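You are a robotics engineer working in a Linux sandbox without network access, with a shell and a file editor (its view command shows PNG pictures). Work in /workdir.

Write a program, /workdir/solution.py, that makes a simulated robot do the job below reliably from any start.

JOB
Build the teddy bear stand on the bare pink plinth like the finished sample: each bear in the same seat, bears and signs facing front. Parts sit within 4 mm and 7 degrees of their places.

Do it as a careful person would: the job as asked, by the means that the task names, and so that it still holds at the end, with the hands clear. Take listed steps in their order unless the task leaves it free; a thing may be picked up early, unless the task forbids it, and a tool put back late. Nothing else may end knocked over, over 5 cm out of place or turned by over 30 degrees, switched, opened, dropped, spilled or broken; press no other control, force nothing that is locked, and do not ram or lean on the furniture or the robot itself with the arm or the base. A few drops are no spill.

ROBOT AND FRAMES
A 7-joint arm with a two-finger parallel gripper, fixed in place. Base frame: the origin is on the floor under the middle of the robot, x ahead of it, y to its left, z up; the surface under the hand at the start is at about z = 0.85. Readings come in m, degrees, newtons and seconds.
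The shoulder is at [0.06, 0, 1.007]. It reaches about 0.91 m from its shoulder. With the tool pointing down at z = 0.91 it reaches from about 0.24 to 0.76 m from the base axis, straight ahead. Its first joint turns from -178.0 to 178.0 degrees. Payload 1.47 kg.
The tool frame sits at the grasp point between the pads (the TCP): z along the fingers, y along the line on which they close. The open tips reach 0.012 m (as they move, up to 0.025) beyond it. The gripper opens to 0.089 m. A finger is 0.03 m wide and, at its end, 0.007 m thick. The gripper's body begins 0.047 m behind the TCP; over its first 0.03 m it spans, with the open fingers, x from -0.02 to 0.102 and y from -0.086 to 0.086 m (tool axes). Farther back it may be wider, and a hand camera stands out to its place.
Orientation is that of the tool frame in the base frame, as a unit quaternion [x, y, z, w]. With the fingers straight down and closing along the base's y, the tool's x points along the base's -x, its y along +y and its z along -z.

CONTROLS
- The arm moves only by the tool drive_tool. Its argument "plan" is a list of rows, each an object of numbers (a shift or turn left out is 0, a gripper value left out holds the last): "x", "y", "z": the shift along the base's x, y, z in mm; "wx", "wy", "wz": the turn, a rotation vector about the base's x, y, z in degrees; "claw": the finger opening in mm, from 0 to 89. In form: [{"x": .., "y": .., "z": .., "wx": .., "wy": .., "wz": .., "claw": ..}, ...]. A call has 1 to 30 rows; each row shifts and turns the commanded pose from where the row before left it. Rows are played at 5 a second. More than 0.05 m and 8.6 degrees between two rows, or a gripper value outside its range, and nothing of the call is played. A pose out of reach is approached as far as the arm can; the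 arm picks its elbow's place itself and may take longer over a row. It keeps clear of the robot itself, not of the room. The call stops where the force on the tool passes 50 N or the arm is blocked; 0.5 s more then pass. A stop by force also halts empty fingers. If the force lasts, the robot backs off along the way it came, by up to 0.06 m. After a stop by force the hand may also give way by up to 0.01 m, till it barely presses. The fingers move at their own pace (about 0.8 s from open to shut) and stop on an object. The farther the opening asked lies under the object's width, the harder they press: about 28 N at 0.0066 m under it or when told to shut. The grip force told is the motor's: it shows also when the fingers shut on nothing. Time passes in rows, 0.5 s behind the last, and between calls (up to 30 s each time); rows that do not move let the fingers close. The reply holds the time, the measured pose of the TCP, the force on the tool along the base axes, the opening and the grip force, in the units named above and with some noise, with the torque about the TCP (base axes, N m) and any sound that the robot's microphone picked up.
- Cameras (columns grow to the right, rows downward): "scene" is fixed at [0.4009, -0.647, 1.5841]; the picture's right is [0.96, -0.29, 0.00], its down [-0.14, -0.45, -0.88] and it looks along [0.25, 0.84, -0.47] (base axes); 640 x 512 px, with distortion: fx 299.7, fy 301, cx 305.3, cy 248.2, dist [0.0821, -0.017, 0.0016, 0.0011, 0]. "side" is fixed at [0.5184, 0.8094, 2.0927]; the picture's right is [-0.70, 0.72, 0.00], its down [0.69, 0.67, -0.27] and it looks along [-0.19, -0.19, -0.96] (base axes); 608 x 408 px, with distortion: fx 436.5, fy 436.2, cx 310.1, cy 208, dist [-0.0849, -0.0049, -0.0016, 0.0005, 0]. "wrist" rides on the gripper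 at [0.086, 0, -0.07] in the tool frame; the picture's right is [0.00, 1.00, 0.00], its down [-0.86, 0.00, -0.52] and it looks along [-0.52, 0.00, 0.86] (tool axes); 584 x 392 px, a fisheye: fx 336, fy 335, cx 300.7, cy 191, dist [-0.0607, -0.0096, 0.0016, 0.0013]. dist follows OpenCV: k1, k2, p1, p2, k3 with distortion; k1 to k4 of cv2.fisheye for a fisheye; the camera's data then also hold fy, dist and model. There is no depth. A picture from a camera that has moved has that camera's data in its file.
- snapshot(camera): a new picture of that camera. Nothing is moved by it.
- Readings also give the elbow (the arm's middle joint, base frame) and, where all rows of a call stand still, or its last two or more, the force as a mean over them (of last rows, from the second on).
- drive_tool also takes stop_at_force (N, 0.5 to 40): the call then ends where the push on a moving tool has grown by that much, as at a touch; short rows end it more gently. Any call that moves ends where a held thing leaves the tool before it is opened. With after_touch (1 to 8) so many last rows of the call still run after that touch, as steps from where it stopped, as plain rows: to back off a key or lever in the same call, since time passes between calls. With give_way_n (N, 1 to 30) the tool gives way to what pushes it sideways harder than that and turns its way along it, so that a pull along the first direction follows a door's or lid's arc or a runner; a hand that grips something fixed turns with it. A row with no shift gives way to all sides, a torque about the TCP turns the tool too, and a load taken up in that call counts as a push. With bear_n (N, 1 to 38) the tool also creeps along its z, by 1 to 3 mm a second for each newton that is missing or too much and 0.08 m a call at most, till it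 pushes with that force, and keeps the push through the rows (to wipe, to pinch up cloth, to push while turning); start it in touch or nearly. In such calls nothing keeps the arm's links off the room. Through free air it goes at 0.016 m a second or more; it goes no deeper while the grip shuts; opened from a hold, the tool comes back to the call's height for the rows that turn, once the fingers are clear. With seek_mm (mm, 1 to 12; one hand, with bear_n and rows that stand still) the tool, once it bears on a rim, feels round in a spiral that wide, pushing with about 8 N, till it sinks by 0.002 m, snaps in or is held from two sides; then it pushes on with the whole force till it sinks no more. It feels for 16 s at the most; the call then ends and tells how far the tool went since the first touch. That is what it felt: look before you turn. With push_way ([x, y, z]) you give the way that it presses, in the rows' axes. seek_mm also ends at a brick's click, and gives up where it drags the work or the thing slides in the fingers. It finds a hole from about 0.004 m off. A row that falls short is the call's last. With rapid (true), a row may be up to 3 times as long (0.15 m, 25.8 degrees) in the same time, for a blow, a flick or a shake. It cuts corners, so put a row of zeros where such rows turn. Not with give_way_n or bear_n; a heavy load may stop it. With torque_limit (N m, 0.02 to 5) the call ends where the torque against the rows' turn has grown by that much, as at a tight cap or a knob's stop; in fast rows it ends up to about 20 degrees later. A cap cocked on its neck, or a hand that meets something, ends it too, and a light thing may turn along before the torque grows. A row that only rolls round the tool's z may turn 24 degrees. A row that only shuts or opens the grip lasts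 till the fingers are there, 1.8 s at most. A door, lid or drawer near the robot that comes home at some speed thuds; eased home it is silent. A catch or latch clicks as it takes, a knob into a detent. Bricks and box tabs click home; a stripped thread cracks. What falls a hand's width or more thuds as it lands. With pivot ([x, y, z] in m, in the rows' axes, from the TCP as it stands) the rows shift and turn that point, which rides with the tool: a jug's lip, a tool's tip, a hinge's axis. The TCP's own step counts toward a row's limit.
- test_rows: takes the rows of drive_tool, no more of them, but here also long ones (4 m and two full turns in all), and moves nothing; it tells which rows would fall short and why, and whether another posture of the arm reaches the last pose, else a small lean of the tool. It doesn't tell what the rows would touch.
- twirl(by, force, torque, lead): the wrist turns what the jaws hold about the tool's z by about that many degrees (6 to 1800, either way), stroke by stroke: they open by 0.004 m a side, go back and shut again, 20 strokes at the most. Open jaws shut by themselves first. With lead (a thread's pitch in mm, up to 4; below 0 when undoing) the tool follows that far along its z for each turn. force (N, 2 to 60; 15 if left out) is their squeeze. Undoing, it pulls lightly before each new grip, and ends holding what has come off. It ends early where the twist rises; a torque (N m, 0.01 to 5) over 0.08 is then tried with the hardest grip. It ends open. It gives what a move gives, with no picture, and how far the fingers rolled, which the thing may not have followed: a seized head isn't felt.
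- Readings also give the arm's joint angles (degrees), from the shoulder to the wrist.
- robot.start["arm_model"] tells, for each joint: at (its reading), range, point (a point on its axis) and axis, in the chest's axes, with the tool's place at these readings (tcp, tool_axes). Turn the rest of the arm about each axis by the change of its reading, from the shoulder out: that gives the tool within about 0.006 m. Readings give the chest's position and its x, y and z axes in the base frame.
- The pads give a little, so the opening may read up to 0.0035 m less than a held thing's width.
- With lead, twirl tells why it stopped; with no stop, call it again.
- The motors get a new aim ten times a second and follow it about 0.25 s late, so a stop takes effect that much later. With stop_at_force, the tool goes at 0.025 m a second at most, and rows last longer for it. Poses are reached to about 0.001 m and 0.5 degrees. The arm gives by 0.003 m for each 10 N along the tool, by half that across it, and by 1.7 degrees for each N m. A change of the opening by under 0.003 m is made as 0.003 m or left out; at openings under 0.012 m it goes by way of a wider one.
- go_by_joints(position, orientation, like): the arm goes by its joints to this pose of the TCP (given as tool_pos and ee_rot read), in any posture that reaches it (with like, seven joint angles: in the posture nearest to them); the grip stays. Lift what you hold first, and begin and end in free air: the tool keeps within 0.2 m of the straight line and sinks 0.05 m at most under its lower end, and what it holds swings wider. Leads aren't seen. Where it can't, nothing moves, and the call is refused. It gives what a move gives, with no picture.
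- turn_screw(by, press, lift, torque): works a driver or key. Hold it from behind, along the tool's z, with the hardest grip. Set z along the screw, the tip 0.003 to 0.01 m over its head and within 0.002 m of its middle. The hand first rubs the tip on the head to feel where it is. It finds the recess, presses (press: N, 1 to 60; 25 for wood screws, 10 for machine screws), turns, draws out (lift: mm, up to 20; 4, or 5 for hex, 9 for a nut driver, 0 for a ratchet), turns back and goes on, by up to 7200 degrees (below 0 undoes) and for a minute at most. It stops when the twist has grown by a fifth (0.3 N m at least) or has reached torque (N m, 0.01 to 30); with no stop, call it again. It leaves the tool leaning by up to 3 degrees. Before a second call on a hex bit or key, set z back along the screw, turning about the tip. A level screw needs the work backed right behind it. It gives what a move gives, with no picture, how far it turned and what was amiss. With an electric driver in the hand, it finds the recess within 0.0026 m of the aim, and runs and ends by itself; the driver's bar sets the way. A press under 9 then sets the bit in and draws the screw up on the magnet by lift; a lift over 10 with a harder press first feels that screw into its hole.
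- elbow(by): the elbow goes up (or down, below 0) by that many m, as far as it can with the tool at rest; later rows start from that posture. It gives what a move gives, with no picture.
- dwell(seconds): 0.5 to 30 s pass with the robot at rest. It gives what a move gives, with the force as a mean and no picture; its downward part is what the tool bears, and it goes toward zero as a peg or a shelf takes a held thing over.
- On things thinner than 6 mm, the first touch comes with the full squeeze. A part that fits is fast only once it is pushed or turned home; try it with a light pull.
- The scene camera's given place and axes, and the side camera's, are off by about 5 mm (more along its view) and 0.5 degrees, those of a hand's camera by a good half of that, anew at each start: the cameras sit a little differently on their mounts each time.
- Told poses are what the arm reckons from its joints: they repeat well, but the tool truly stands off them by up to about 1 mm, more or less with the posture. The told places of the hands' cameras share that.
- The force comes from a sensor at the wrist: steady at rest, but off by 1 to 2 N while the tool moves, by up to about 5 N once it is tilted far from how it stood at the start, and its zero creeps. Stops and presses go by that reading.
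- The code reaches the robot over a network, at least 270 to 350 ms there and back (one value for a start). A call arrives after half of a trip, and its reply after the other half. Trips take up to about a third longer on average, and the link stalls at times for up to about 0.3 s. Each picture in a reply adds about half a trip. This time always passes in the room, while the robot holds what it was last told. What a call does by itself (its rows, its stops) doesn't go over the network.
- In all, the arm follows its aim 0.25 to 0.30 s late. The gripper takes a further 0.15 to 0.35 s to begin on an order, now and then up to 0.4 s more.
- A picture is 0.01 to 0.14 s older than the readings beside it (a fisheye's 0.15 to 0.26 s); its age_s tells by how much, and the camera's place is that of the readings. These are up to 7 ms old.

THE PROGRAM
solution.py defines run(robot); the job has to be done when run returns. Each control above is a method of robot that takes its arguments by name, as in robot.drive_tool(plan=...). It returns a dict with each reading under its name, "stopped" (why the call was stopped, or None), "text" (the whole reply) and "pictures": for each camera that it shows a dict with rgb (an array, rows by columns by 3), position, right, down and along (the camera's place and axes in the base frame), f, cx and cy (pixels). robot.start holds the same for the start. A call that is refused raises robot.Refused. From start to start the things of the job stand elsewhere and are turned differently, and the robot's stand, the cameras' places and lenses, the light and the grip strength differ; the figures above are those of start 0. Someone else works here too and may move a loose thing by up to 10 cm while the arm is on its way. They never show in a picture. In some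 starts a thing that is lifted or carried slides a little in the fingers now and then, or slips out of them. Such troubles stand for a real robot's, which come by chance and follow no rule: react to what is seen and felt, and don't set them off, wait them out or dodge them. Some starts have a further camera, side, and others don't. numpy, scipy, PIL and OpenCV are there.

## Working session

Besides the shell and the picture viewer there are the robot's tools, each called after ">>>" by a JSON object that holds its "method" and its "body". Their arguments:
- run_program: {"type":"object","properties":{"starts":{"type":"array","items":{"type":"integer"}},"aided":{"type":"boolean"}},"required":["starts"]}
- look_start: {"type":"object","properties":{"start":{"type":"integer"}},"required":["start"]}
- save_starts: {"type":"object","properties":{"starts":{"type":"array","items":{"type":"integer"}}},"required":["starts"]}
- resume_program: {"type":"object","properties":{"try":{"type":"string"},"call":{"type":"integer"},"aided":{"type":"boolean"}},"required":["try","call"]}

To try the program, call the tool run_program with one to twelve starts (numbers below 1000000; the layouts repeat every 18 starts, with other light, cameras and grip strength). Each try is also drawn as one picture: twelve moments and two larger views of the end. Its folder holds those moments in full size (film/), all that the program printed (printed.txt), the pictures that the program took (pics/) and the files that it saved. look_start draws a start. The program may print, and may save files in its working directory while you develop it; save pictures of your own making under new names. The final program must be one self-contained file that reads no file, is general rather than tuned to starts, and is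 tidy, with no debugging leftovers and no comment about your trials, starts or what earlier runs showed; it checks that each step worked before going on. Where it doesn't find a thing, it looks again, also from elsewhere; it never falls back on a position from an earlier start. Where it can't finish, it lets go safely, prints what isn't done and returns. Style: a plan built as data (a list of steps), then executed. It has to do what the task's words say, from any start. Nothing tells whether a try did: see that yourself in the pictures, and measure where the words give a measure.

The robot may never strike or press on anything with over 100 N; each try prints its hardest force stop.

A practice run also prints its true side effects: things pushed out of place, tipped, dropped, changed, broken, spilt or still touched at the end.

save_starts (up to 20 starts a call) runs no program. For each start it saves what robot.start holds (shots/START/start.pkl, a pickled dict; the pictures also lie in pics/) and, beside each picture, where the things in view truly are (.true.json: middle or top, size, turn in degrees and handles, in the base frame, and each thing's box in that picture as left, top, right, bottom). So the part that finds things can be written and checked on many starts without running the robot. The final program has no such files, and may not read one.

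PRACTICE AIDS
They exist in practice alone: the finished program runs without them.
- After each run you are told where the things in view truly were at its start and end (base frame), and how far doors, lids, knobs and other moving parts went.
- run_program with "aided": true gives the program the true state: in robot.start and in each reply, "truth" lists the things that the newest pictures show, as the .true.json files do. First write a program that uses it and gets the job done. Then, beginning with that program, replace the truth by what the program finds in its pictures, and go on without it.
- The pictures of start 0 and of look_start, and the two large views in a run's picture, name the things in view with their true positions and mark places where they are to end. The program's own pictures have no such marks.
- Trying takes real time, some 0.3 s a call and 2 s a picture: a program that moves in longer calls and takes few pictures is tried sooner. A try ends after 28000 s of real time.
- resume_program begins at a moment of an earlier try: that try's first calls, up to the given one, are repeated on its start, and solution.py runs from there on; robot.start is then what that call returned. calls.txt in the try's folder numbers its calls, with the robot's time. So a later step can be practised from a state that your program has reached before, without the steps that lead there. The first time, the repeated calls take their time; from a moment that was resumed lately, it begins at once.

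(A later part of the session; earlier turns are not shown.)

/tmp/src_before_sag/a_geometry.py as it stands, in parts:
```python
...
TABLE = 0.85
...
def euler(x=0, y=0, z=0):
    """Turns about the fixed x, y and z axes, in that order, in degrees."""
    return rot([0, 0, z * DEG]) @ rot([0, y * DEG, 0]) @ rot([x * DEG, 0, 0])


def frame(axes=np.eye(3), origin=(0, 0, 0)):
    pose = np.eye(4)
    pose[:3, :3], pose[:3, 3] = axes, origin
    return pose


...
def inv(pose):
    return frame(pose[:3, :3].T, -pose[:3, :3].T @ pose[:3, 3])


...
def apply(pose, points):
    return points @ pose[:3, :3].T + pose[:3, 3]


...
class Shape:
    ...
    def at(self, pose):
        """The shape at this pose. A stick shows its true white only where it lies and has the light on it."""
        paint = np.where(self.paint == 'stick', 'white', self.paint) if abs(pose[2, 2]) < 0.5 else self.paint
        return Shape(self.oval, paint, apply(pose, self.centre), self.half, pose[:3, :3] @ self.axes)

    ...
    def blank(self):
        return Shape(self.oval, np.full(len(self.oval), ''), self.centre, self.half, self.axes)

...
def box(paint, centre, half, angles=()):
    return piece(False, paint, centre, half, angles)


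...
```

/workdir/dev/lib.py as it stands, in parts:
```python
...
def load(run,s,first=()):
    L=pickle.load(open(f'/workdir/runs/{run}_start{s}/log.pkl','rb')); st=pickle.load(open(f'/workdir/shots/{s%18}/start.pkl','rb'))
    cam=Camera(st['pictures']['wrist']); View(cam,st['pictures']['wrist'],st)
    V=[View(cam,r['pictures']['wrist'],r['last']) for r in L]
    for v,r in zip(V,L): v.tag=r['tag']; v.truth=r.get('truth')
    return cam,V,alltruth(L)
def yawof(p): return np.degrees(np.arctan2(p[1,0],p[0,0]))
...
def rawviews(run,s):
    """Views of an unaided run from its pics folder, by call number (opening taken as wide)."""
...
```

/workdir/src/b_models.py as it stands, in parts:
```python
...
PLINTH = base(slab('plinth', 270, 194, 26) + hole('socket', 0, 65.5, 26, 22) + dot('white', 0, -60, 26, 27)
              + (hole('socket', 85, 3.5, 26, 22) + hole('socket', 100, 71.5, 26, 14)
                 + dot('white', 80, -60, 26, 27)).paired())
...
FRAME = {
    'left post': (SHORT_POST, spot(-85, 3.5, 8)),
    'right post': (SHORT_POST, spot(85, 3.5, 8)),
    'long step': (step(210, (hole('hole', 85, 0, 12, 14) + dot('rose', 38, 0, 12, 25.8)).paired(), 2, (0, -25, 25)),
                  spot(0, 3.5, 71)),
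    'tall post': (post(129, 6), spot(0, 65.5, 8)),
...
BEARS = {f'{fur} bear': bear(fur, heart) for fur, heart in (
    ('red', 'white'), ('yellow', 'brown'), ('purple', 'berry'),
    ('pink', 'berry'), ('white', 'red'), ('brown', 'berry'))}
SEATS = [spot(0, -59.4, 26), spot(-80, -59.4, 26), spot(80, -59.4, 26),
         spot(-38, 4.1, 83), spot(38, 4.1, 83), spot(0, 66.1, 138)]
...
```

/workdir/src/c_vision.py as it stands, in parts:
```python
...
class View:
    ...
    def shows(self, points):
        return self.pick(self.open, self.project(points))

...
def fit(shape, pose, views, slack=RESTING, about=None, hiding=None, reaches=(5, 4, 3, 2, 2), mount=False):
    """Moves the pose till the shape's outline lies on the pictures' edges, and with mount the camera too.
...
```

View /tmp/m.png

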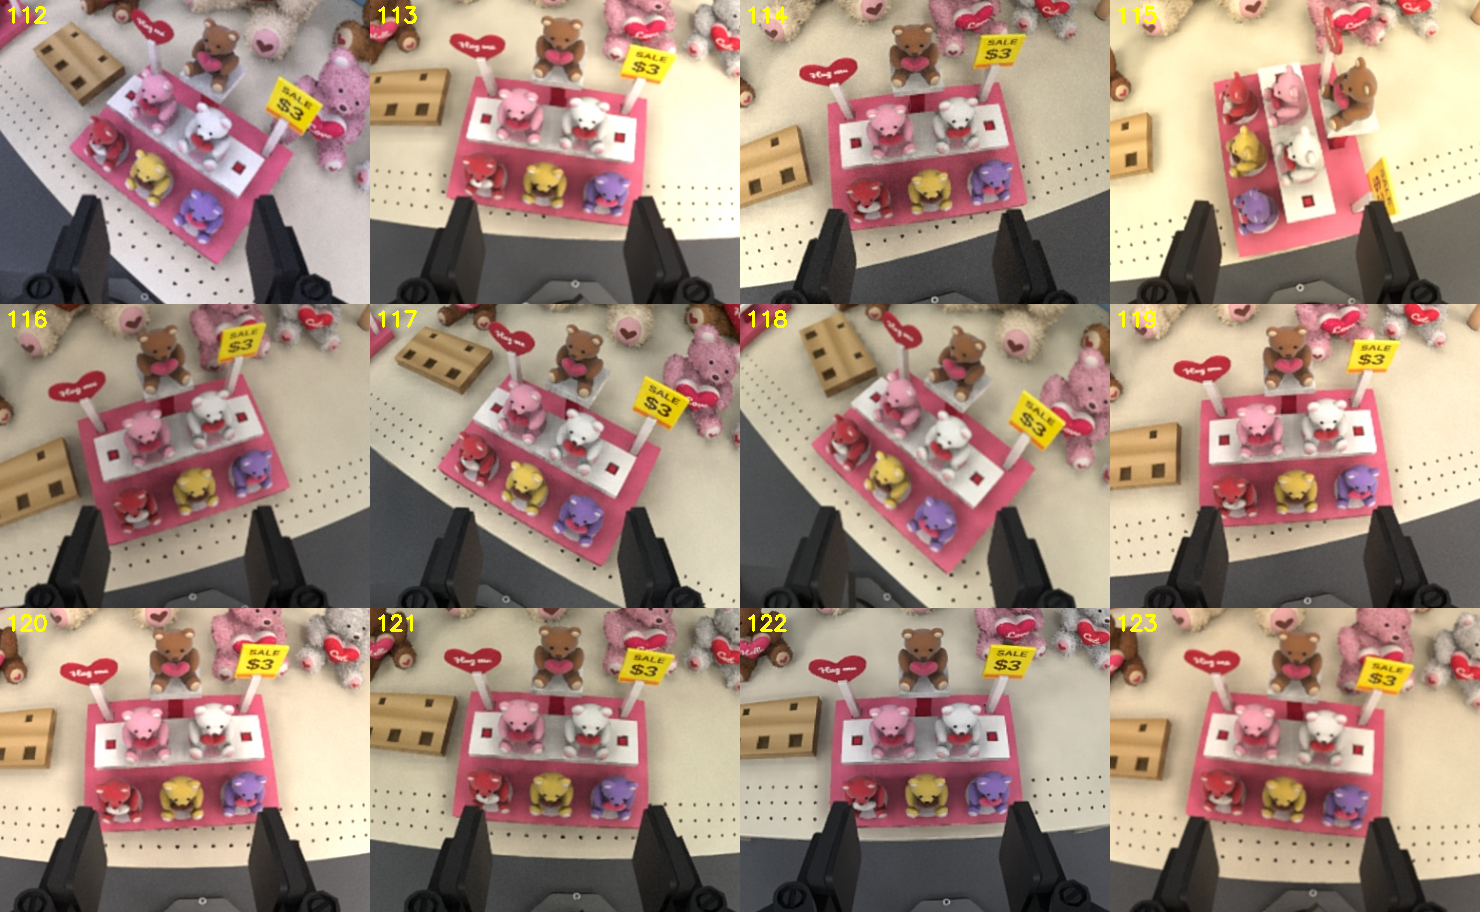

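```bash
cd /workdir && export OMP_NUM_THREADS=1 OPENBLAS_NUM_THREADS=1 && cat > /tmp/ev.py <<'EOF'
import glob,json,sys,numpy as np
for s in (112,115,116,117,119,120,121,123):
    fs=sorted(glob.glob(f'/workdir/runs/040_start{s}/pics/*_wrist.json'),key=lambda f:int(f.split('/')[-1].split('_')[0]))
    calls={int(l.split()[0]):l.split()[-1] for l in open(f'/workdir/runs/040_start{s}/calls.txt')}
    ns=[int(f.split('/')[-1].split('_')[0]) for f in fs]
    seq=''.join('J' if calls.get(n-2)=='go_by_joints' else '.' for n in ns)
    print(s,seq)
    import re
    print('   ',[(ns[m.start()-1],m.group().count('J')) for m in re.finditer(r'(?<=\.)J{2,}',seq)])
EOF
python /tmp/ev.py
```

```text
112 ....JJ..JJ...JJ..J..J.............JJ....J........J........J......J..........J.......J.............J.............................J........JJ................
    [(12, 2), (27, 2), (45, 2), (121, 2), (450, 2)]
115 .....J...JJ...J..J..JJ.........................J.....................J......J..............J..........J.......J.JJJ........J............J.................................
    [(30, 2), (72, 2), (367, 3)]
116 ....J...JJ...JJ..J.......................................J.......J.....J..............J.....................................JJJ...............
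    [(28, 2), (46, 2), (407, 3)]
117 ....J...J...JJ..J.......J.................JJ......J...................................................J..............JJJ...............
    [(42, 2), (146, 2), (384, 3)]
119 ....J...JJ...JJ.J.............J..........................J....J.J...............J.....................................J...............JJ................
    [(27, 2), (45, 2), (434, 2)]
120 ....JJ...J...JJ..J..J.....................................J......J........J.J........JJ.........JJJJ................J..J.............J........JJJ.........J...................
    [(12, 2), (45, 2), (281, 2), (317, 4), (464, 3)]
121 ....J...J...JJ..J...JJ........J.............J..............J.....................J.....................................J.........................
    [(43, 2), (73, 2)]
123 ....JJ...JJ...J..J...J..............J....................................J.................J.JJ...............J.......J........................
    [(13, 2), (31, 2), (309, 2)]
```

```bash
cd /workdir && cat > /tmp/ev.py <<'EOF'
import glob,json,sys,numpy as np,re
def seq(run,s):
    fs=sorted(glob.glob(f'/workdir/runs/{run:03d}_start{s}/pics/*_wrist.json'),key=lambda f:int(f.split('/')[-1].split('_')[0]))
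    ns=[int(f.split('/')[-1].split('_')[0]) for f in fs]; z=[]
    for f in fs:
        p=json.load(open(f)); r,d,a=map(np.array,(p['right'],p['down'],p['along'])); tx=-.86*d-.52*a; tz=-.52*d+.86*a
        z.append((np.array(p['position'])-.086*tx+.07*tz)[2])
    return ns,np.array(z)
if __name__=='__main__':
  for s in (112,115,116,117,119,120,121,123):
    ns,z=seq(40,s); t=''.join('H' if h>1.115 else '.' for h in z)
    print(s,t); print('   ',[(m.start(),ns[m.start()-1],len(m.group())) for m in re.finditer(r'(?<=\.)H{3,}',t)])
EOF
python /tmp/ev.py
```

```text
112 HHHHHHHHHHHHHHHHHHHHHHHHHHH.......H...HHHH.......H..........H.......H.......H......H.HHHH.......H.......H.......H.......H.......H.......H.......H.......HHH
    [(38, 134, 4), (85, 288, 4), (152, 494, 3)]
115 HHHHHHHHHHHHHHHHHHHHHHHHHHHHH.......H...........H.......H.......H.......H.......H.......H.......H.......H.......HHHHHHHHHHHHHHHHHHH.......H....H....HHHH.......H.......HHH
    [(112, 367, 19), (148, 478, 4), (167, 535, 3)]
116 .HHHHHHHHHHHHHHHHHHHHH.......H.......H........H.......H..HHHH......H.......H.......H.......H.......H.......H.......H.......H.......H.......HHH
    [(1, 0, 21), (57, 194, 4), (139, 451, 3)]
117 HHHHHHHHHHHHHHHHHHHHHHH.......H........H.......H.HHHH.......H.......H.......H.......H.......H.......H.......H.......H.......H.......HHH
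    [(49, 169, 4), (132, 428, 3)]
119 HHHHHHHHHHHHHHHHHHHHHH.......H.......H.............H.......H.......H...HHHH.......H.......HHHH.......H.......H.......H.......H.......H.......H.......HHH
    [(71, 233, 4), (90, 298, 4), (149, 477, 3)]
120 HHHHHHHHHHHHHHHHHHHHHHHHHHHHH.......H.......H.......H.......H.......H.......H........HHHH.......HHHH.......H.HHHH.......H.......H.HHHH.......H.......H.......HHHH.......HHHHHH
    [(85, 281, 4), (96, 317, 4), (109, 358, 4), (130, 424, 4), (157, 508, 4), (168, 541, 6)]
121 .HHHHHHHHHHHHHHHHHHHHHHHHHHHHH.......H.......H.......H.......H..HHHHHHH.......H.......H.......H.......H.......H.......H.......H.......H.......HHH
    [(1, 0, 29), (64, 219, 7), (142, 461, 3)]
123 .HHHHHHHHHHHHHHHHHHHHHHHHHHHH.......H.......H.......H.......H.......H.......H.......H.......H.......H.HHHHHHH.......H.......H.......H.......HHH
    [(1, 0, 28), (102, 336, 7), (140, 454, 3)]
```

```bash
cd /workdir && cat > /tmp/ev2.py <<'EOF'
import cv2,sys
sys.path.insert(0,'/tmp'); from ev import *
def row(s,ix):
    ns,z=seq(40,s)
    return np.hstack([cv2.putText(cv2.resize(cv2.imread(glob.glob(f'/workdir/runs/040_start{s}/pics/{ns[i]:03d}_wrist.png')[0]),None,fx=.62,fy=.62),f'{s}/{i}',(5,20),0,.6,(0,255,255),2) for i in ix])
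cv2.imwrite('/tmp/m.png',np.vstack([row(116,(54,55,56,60)),row(121,(61,62,63,70)),row(112,(83,84,88,89)),row(117,(47,48,52,53)),row(123,(100,101,108,109))]))
cv2.imwrite('/tmp/n.png',np.vstack([row(120,(82,83,84,86)),row(120,(88,89,90,95)),row(120,(107,108,112,113)),row(120,(128,129,133,134)),row(115,(109,110,111,113)),row(115,(131,139,143,147))]))
EOF
python /tmp/ev2.py
```

```text
(no output)
```

View /tmp/m.png

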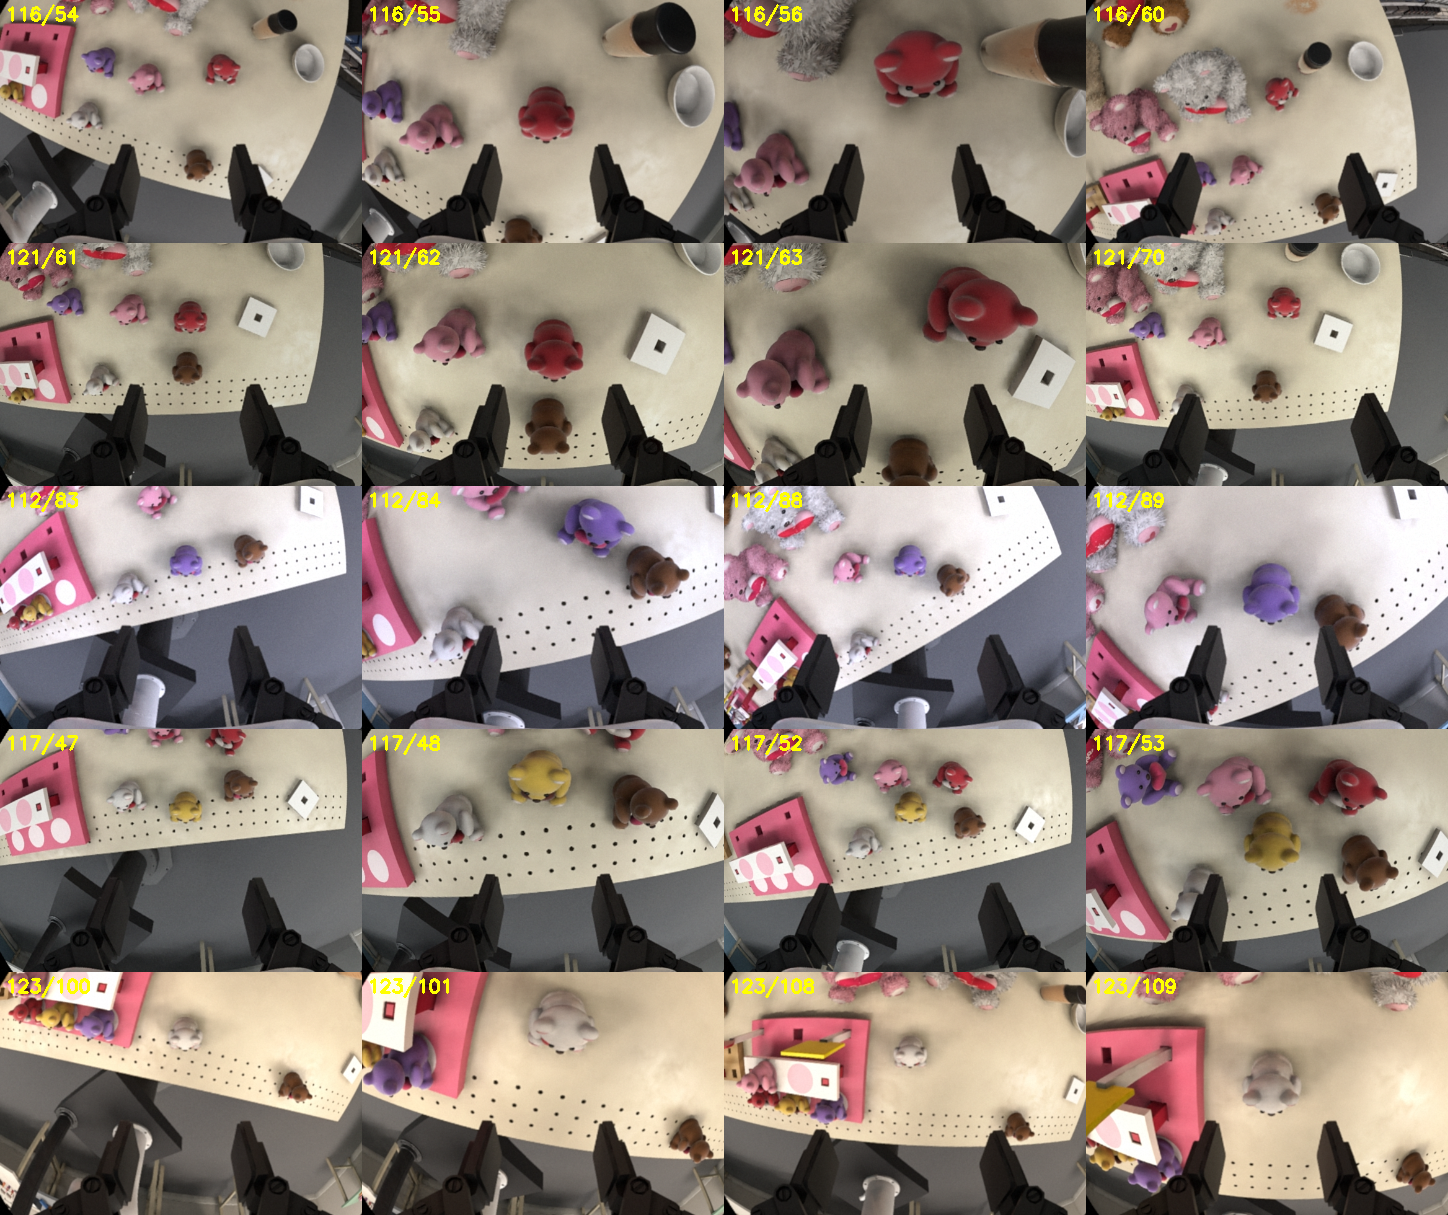

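View /tmp/n.png

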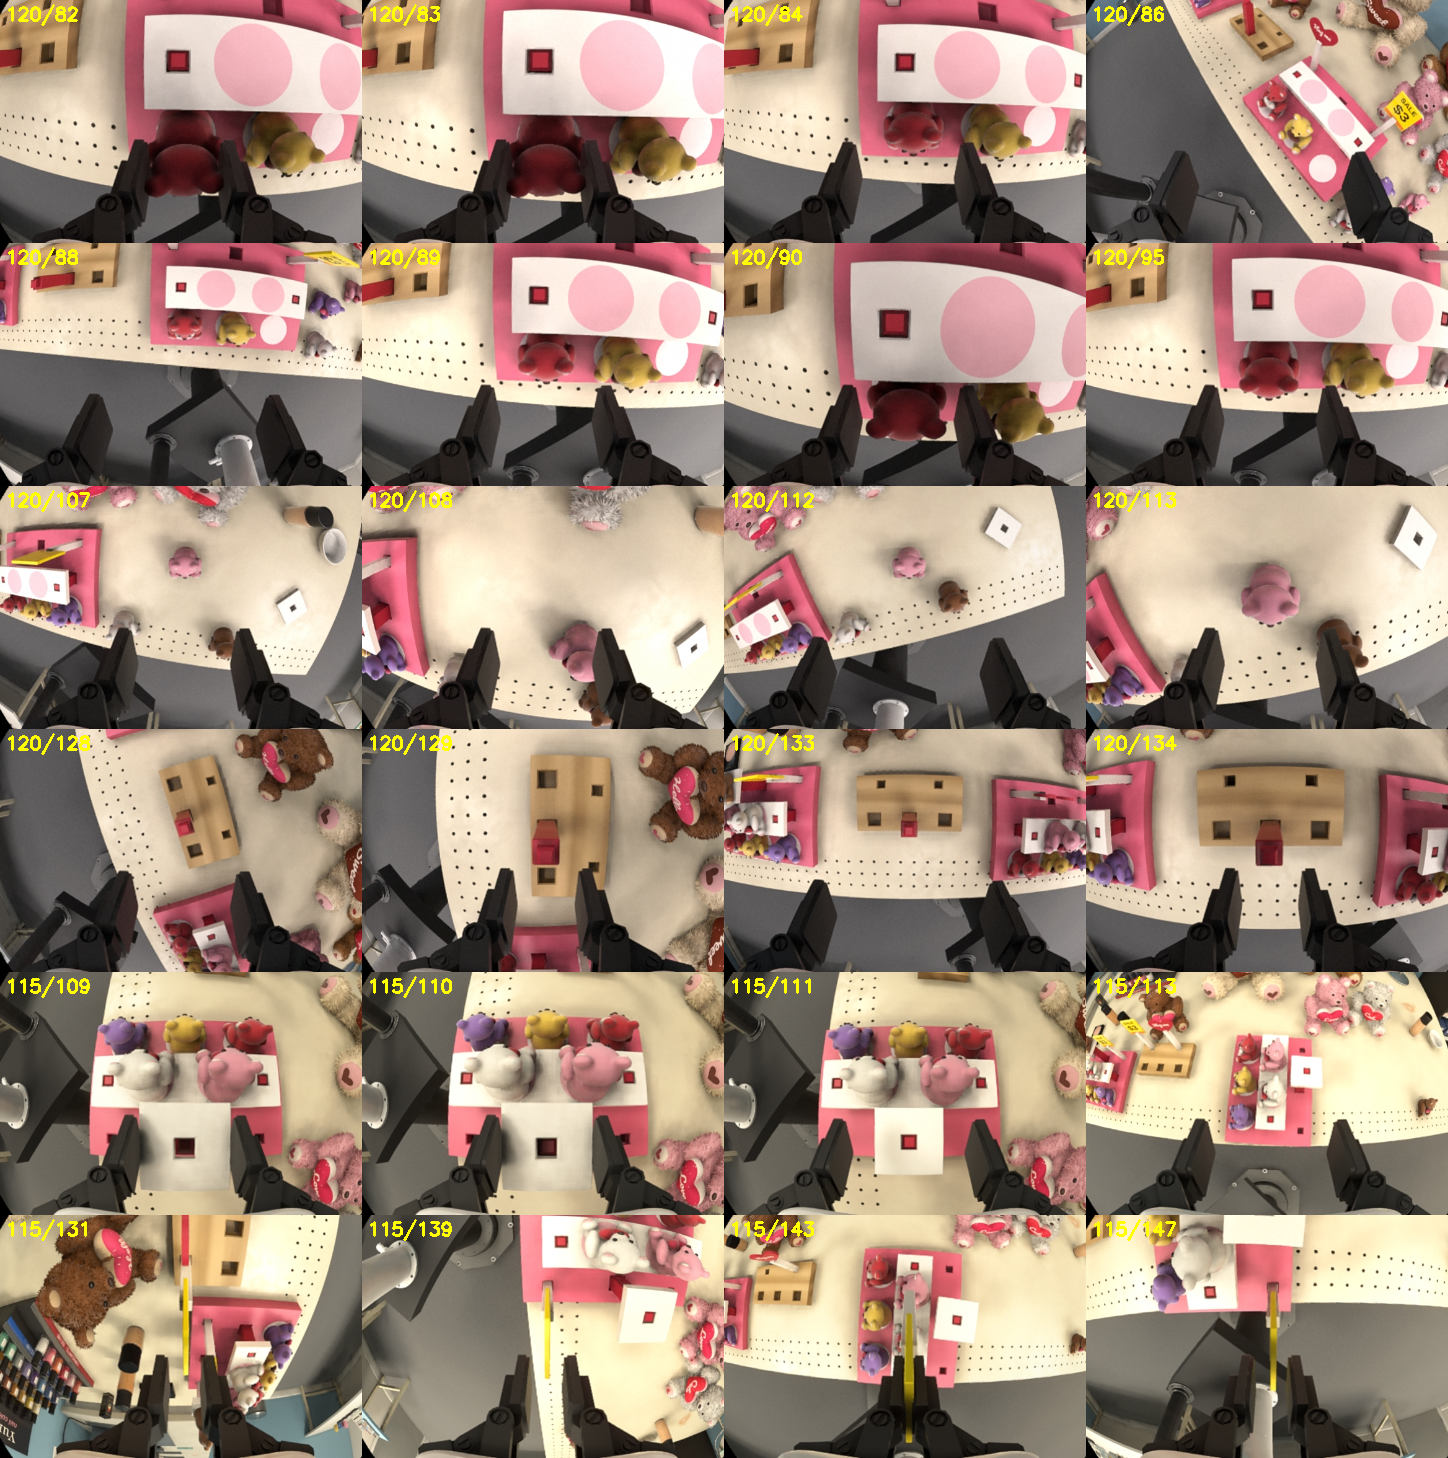

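```bash
cd /workdir && cat > /tmp/ev3.py <<'EOF'
import cv2,sys
sys.path.insert(0,'/tmp'); from ev import *
def row(s,ix,box=(150,100,450,392),z=1.2):
    ns,_=seq(40,s)
    return np.hstack([cv2.putText(cv2.resize(cv2.imread(glob.glob(f'/workdir/runs/040_start{s}/pics/{ns[i]:03d}_wrist.png')[0])[box[1]:box[3],box[0]:box[2]],None,fx=z,fy=z),f'{s}/{i}',(5,20),0,.6,(0,255,255),2) for i in ix])
cv2.imwrite('/tmp/m.png',np.vstack([row(120,(78,79,80,81)),row(120,(82,83,84,89)),row(120,(90,91,94,95))]))
EOF
python /tmp/ev3.py
export OMP_NUM_THREADS=1 OPENBLAS_NUM_THREADS=1; cat > /tmp/t6.py <<'EOF'
exec(open('/workdir/dev/lib.py').read())
cam,V=rawviews(40,115); ns=sorted(V); 
pl=frame(euler(z=-137),(.384,.334,TABLE))
print(fit(PLINTH.shape,pl,[V[n] for n in ns[2:5]],reaches=(10,6,4,3,2,2),mount=True)[1])
kind,place=FRAME['square step']
for i in range(108,len(ns)):
    v=V[ns[i]]; p=pl@place
    if not v.shows(p[:3,3]): continue
    hid=BEARS['brown bear'].shape.at(pl@SEATS[5]).blank() if i>=165 else None
    q,o=fit(kind.shape,p,[v],hiding=hid); 
    print(i,ns[i],round(o,2),round(yawof(q)+137,1),(apply(inv(pl),v.tool[:3,3])*1000).round())
EOF
python /tmp/t6.py
```

```text
0.83495903
108 358 0.21 0.9 [  0.  68. 200.]
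109 360 0.23 3.7 [ -1.  69. 180.]
110 362 0.47 -0.8 [ -0.  69. 168.]
111 367 0.87 -0.4 [ -0.  70. 199.]
112 371 0.54 -0.3 [-31.  72. 361.]
113 374 0.65 -0.5 [147.   7. 374.]
114 377 0.87 -0.9 [-25. -77. 361.]
118 390 0.82 -0.5 [242. 368. 322.]
120 396 0.73 -0.7 [ 99. 210. 321.]
121 399 0.62 -0.3 [-169.  159.  322.]
122 403 0.81 -0.6 [ 53.   3. 322.]
124 409 0.43 -0.3 [ 119. -200.  321.]
134 440 0.8 -0.2 [101.  73. 223.]
135 442 0.77 -0.2 [ 99.  72. 203.]
136 444 0.75 -0.5 [100.  72. 191.]
137 448 0.78 -0.2 [100.  73. 215.]
138 452 0.89 -0.4 [100.  70. 280.]
139 454 0.86 -0.5 [ 99.  71. 230.]
140 457 0.85 -0.4 [ 99.  72. 170.]
141 460 0.86 -0.4 [ 99.  72. 170.]
143 468 0.87 -3.9 [ 47.   2. 312.]
148 482 0.83 -4.1 [ 84. 147. 369.]
149 485 0.85 -3.6 [298.  97. 345.]
150 488 0.81 -3.9 [ 63.  -1. 368.]
151 492 0.11 4.5 [ -73. -245.  280.]
155 503 0.11 -0.1 [-99.  73. 210.]
156 505 0.11 -4.3 [-99.  73. 190.]
157 507 0.18 -5.1 [-98.  73. 178.]
158 511 0.5 -1.8 [-98.  72. 203.]
163 527 0.51 -3.7 [  1.  69. 241.]
164 529 0.49 -3.9 [  0.  69. 220.]
165 531 0.97 -3.4 [ -0.  69. 209.]
166 535 0.93 -3.5 [ -0.  68. 251.]
167 539 0.72 -5.4 [-31.  72. 324.]
168 542 0.57 -2.5 [144. -32. 338.]
169 545 0.61 -3.9 [-25. -78. 324.]
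```

View /tmp/m.png

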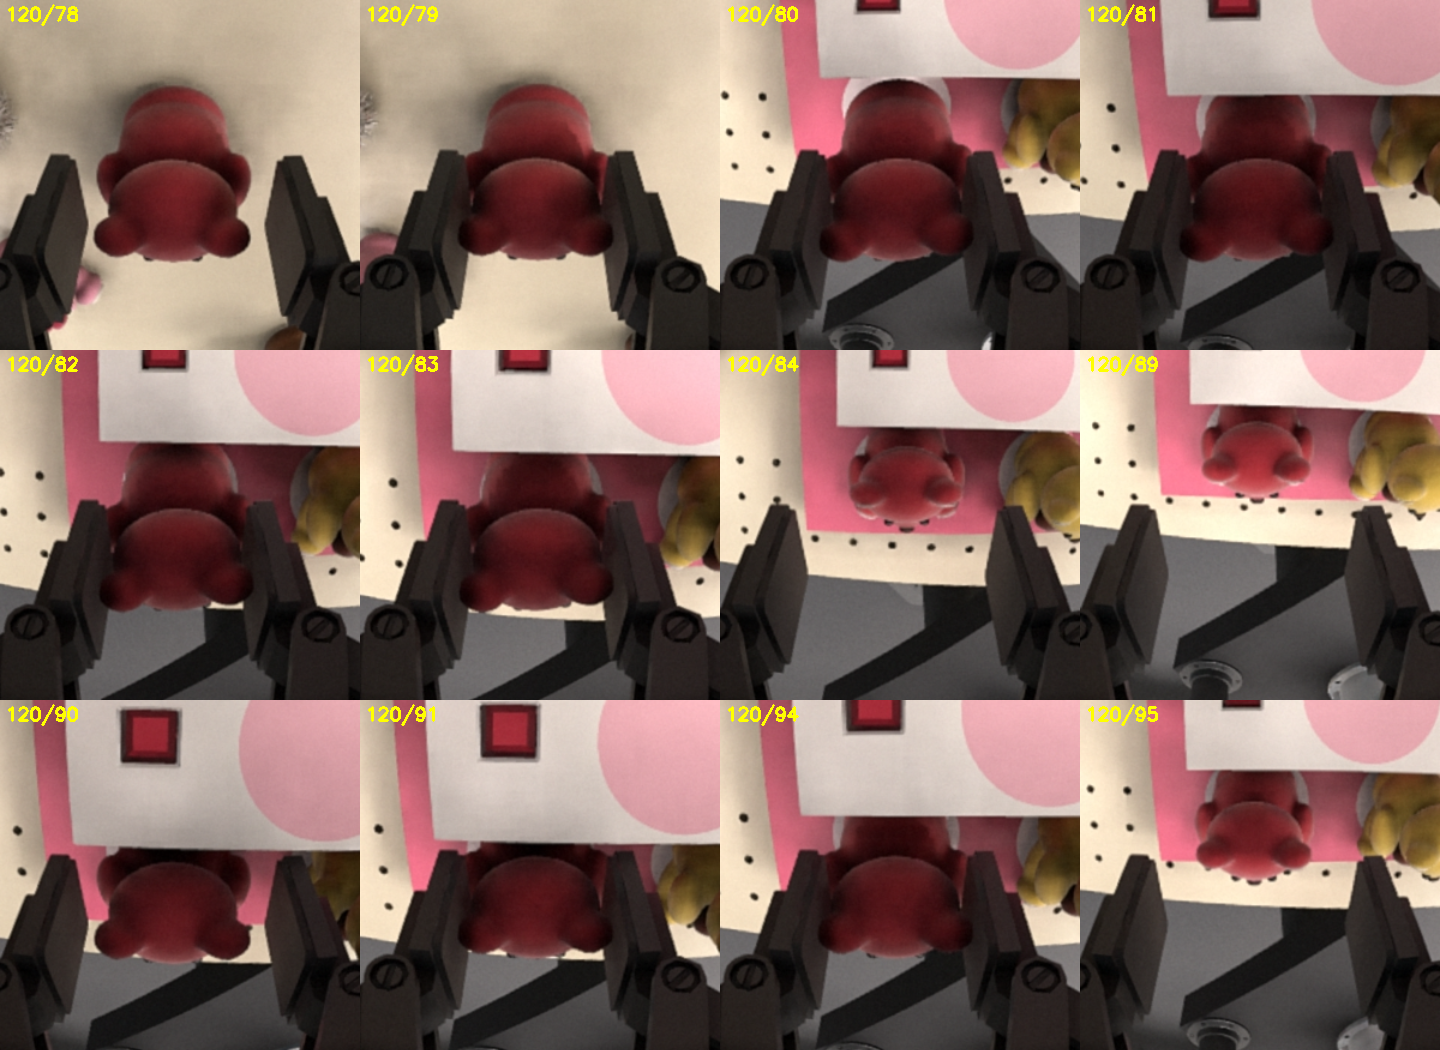

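```bash
cd /workdir && cat > /tmp/ev3.py <<'EOF'
import cv2,sys
sys.path.insert(0,'/tmp'); from ev import *
def row(s,ix,z=.62):
    ns,_=seq(40,s)
    return np.hstack([cv2.putText(cv2.resize(cv2.imread(glob.glob(f'/workdir/runs/040_start{s}/pics/{ns[i]:03d}_wrist.png')[0]),None,fx=z,fy=z),f'{s}/{i} c{ns[i]}',(5,20),0,.6,(0,255,255),2) for i in ix])
cv2.imwrite('/tmp/m.png',np.vstack([row(115,range(i,i+4)) for i in (130,134,138,142,146)]))
EOF
python /tmp/ev3.py; awk '$1>=410 && $1<=440' runs/040_start115/calls.txt | tr '\n' ';'; cat runs/040_start115/printed.txt
```

```text
410 752.7 s drive_tool;411 752.9 s snapshot;412 754.4 s drive_tool;413 755.8 s drive_tool;414 756.1 s snapshot;415 757.9 s drive_tool;416 761.8 s drive_tool;417 762.1 s snapshot;418 764.1 s drive_tool;419 765.7 s go_by_joints;420 766.7 s drive_tool;421 767.0 s snapshot;422 770.7 s drive_tool;423 771.0 s snapshot;424 773.5 s drive_tool;425 773.7 s snapshot;426 775.9 s drive_tool;427 776.1 s snapshot;428 779.4 s drive_tool;429 780.8 s drive_tool;430 782.4 s drive_tool;431 782.7 s snapshot;432 784.6 s drive_tool;433 786.9 s go_by_joints;434 787.9 s drive_tool;435 788.2 s snapshot;436 792.9 s go_by_joints;437 793.9 s drive_tool;438 794.2 s snapshot;439 799.2 s go_by_joints;440 800.2 s drive_tool;The stand is built.
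```

View /tmp/m.png

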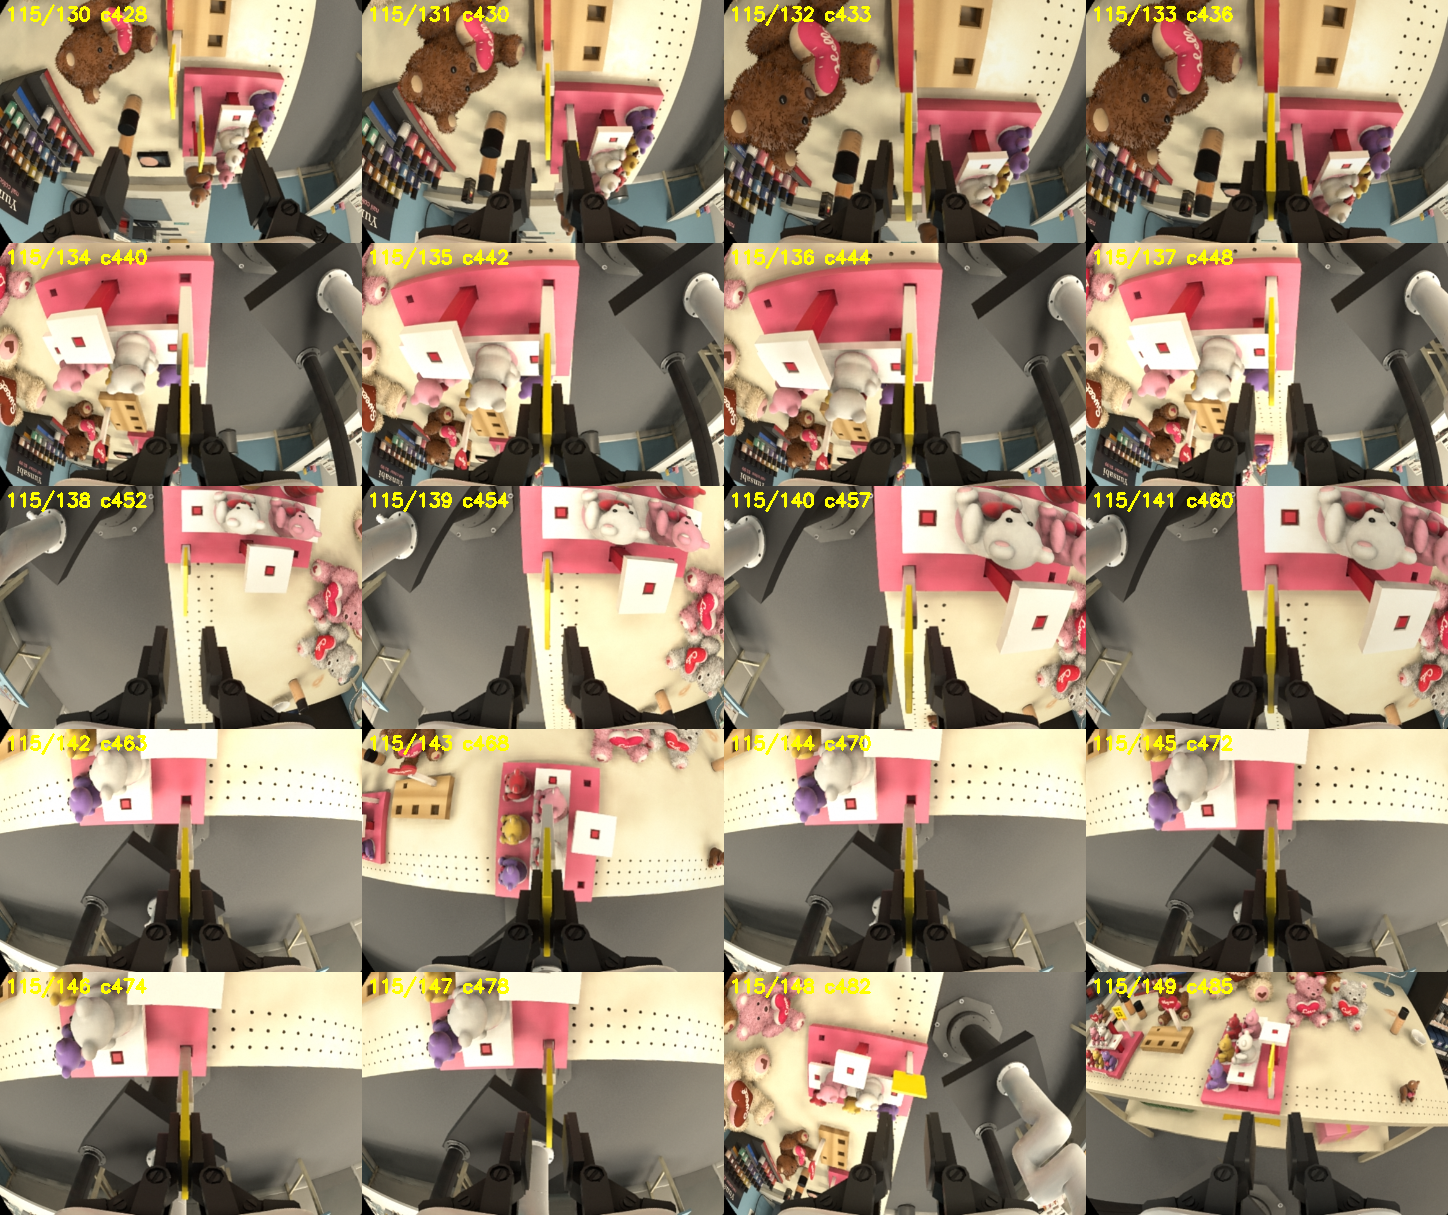

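```bash
cd /workdir && grep -n "SAFE\|CLOSE\|HOME" src/*.py dev/*.py | grep -v final_ | cut -c1-170
```

```text
src/d_scene.py:296:            mask = cv2.morphologyEx(mask, cv2.MORPH_CLOSE, np.ones((gaps, gaps)))
src/f_builder.py:53:    SAFE = TABLE + 0.28  # for the TCP over everything
src/f_builder.py:111:        highs = (self.arm.raised(pivoted(pose, pose[:3, 3], share * lean), self.SAFE) for share in (0, 0.3, 0.6, 1))
src/f_builder.py:112:        return next((high for high in highs if high is not None), shifted(pose, (self.SAFE - pose[2, 3]) * UP))
src/f_builder.py:115:        if self.tool[2, 3] < self.SAFE - 0.015:
src/f_builder.py:119:                self.follow([shifted(self.tool, (self.SAFE - self.tool[2, 3]) * UP)], stop_at_force=10)
src/f_builder.py:142:        halfway = frame(hand_axes(bearing / DEG, 0), self.arm.point(bearing, 0.4, self.SAFE + 0.05))
src/f_builder.py:170:                if pose[2, 3] > self.SAFE - 0.01 and self.arm.reaches(pose):
src/f_builder.py:380:    CLOSE, HOME = (2.8 * MM, 4.5), (4 * MM, 7)  # how far a part may be seen off its place: loose, and felt to go home
src/f_builder.py:541:        limits, places = self.HOME if thing.kind.sunk else self.CLOSE, thing.kind.alike(self.goal(step))
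```

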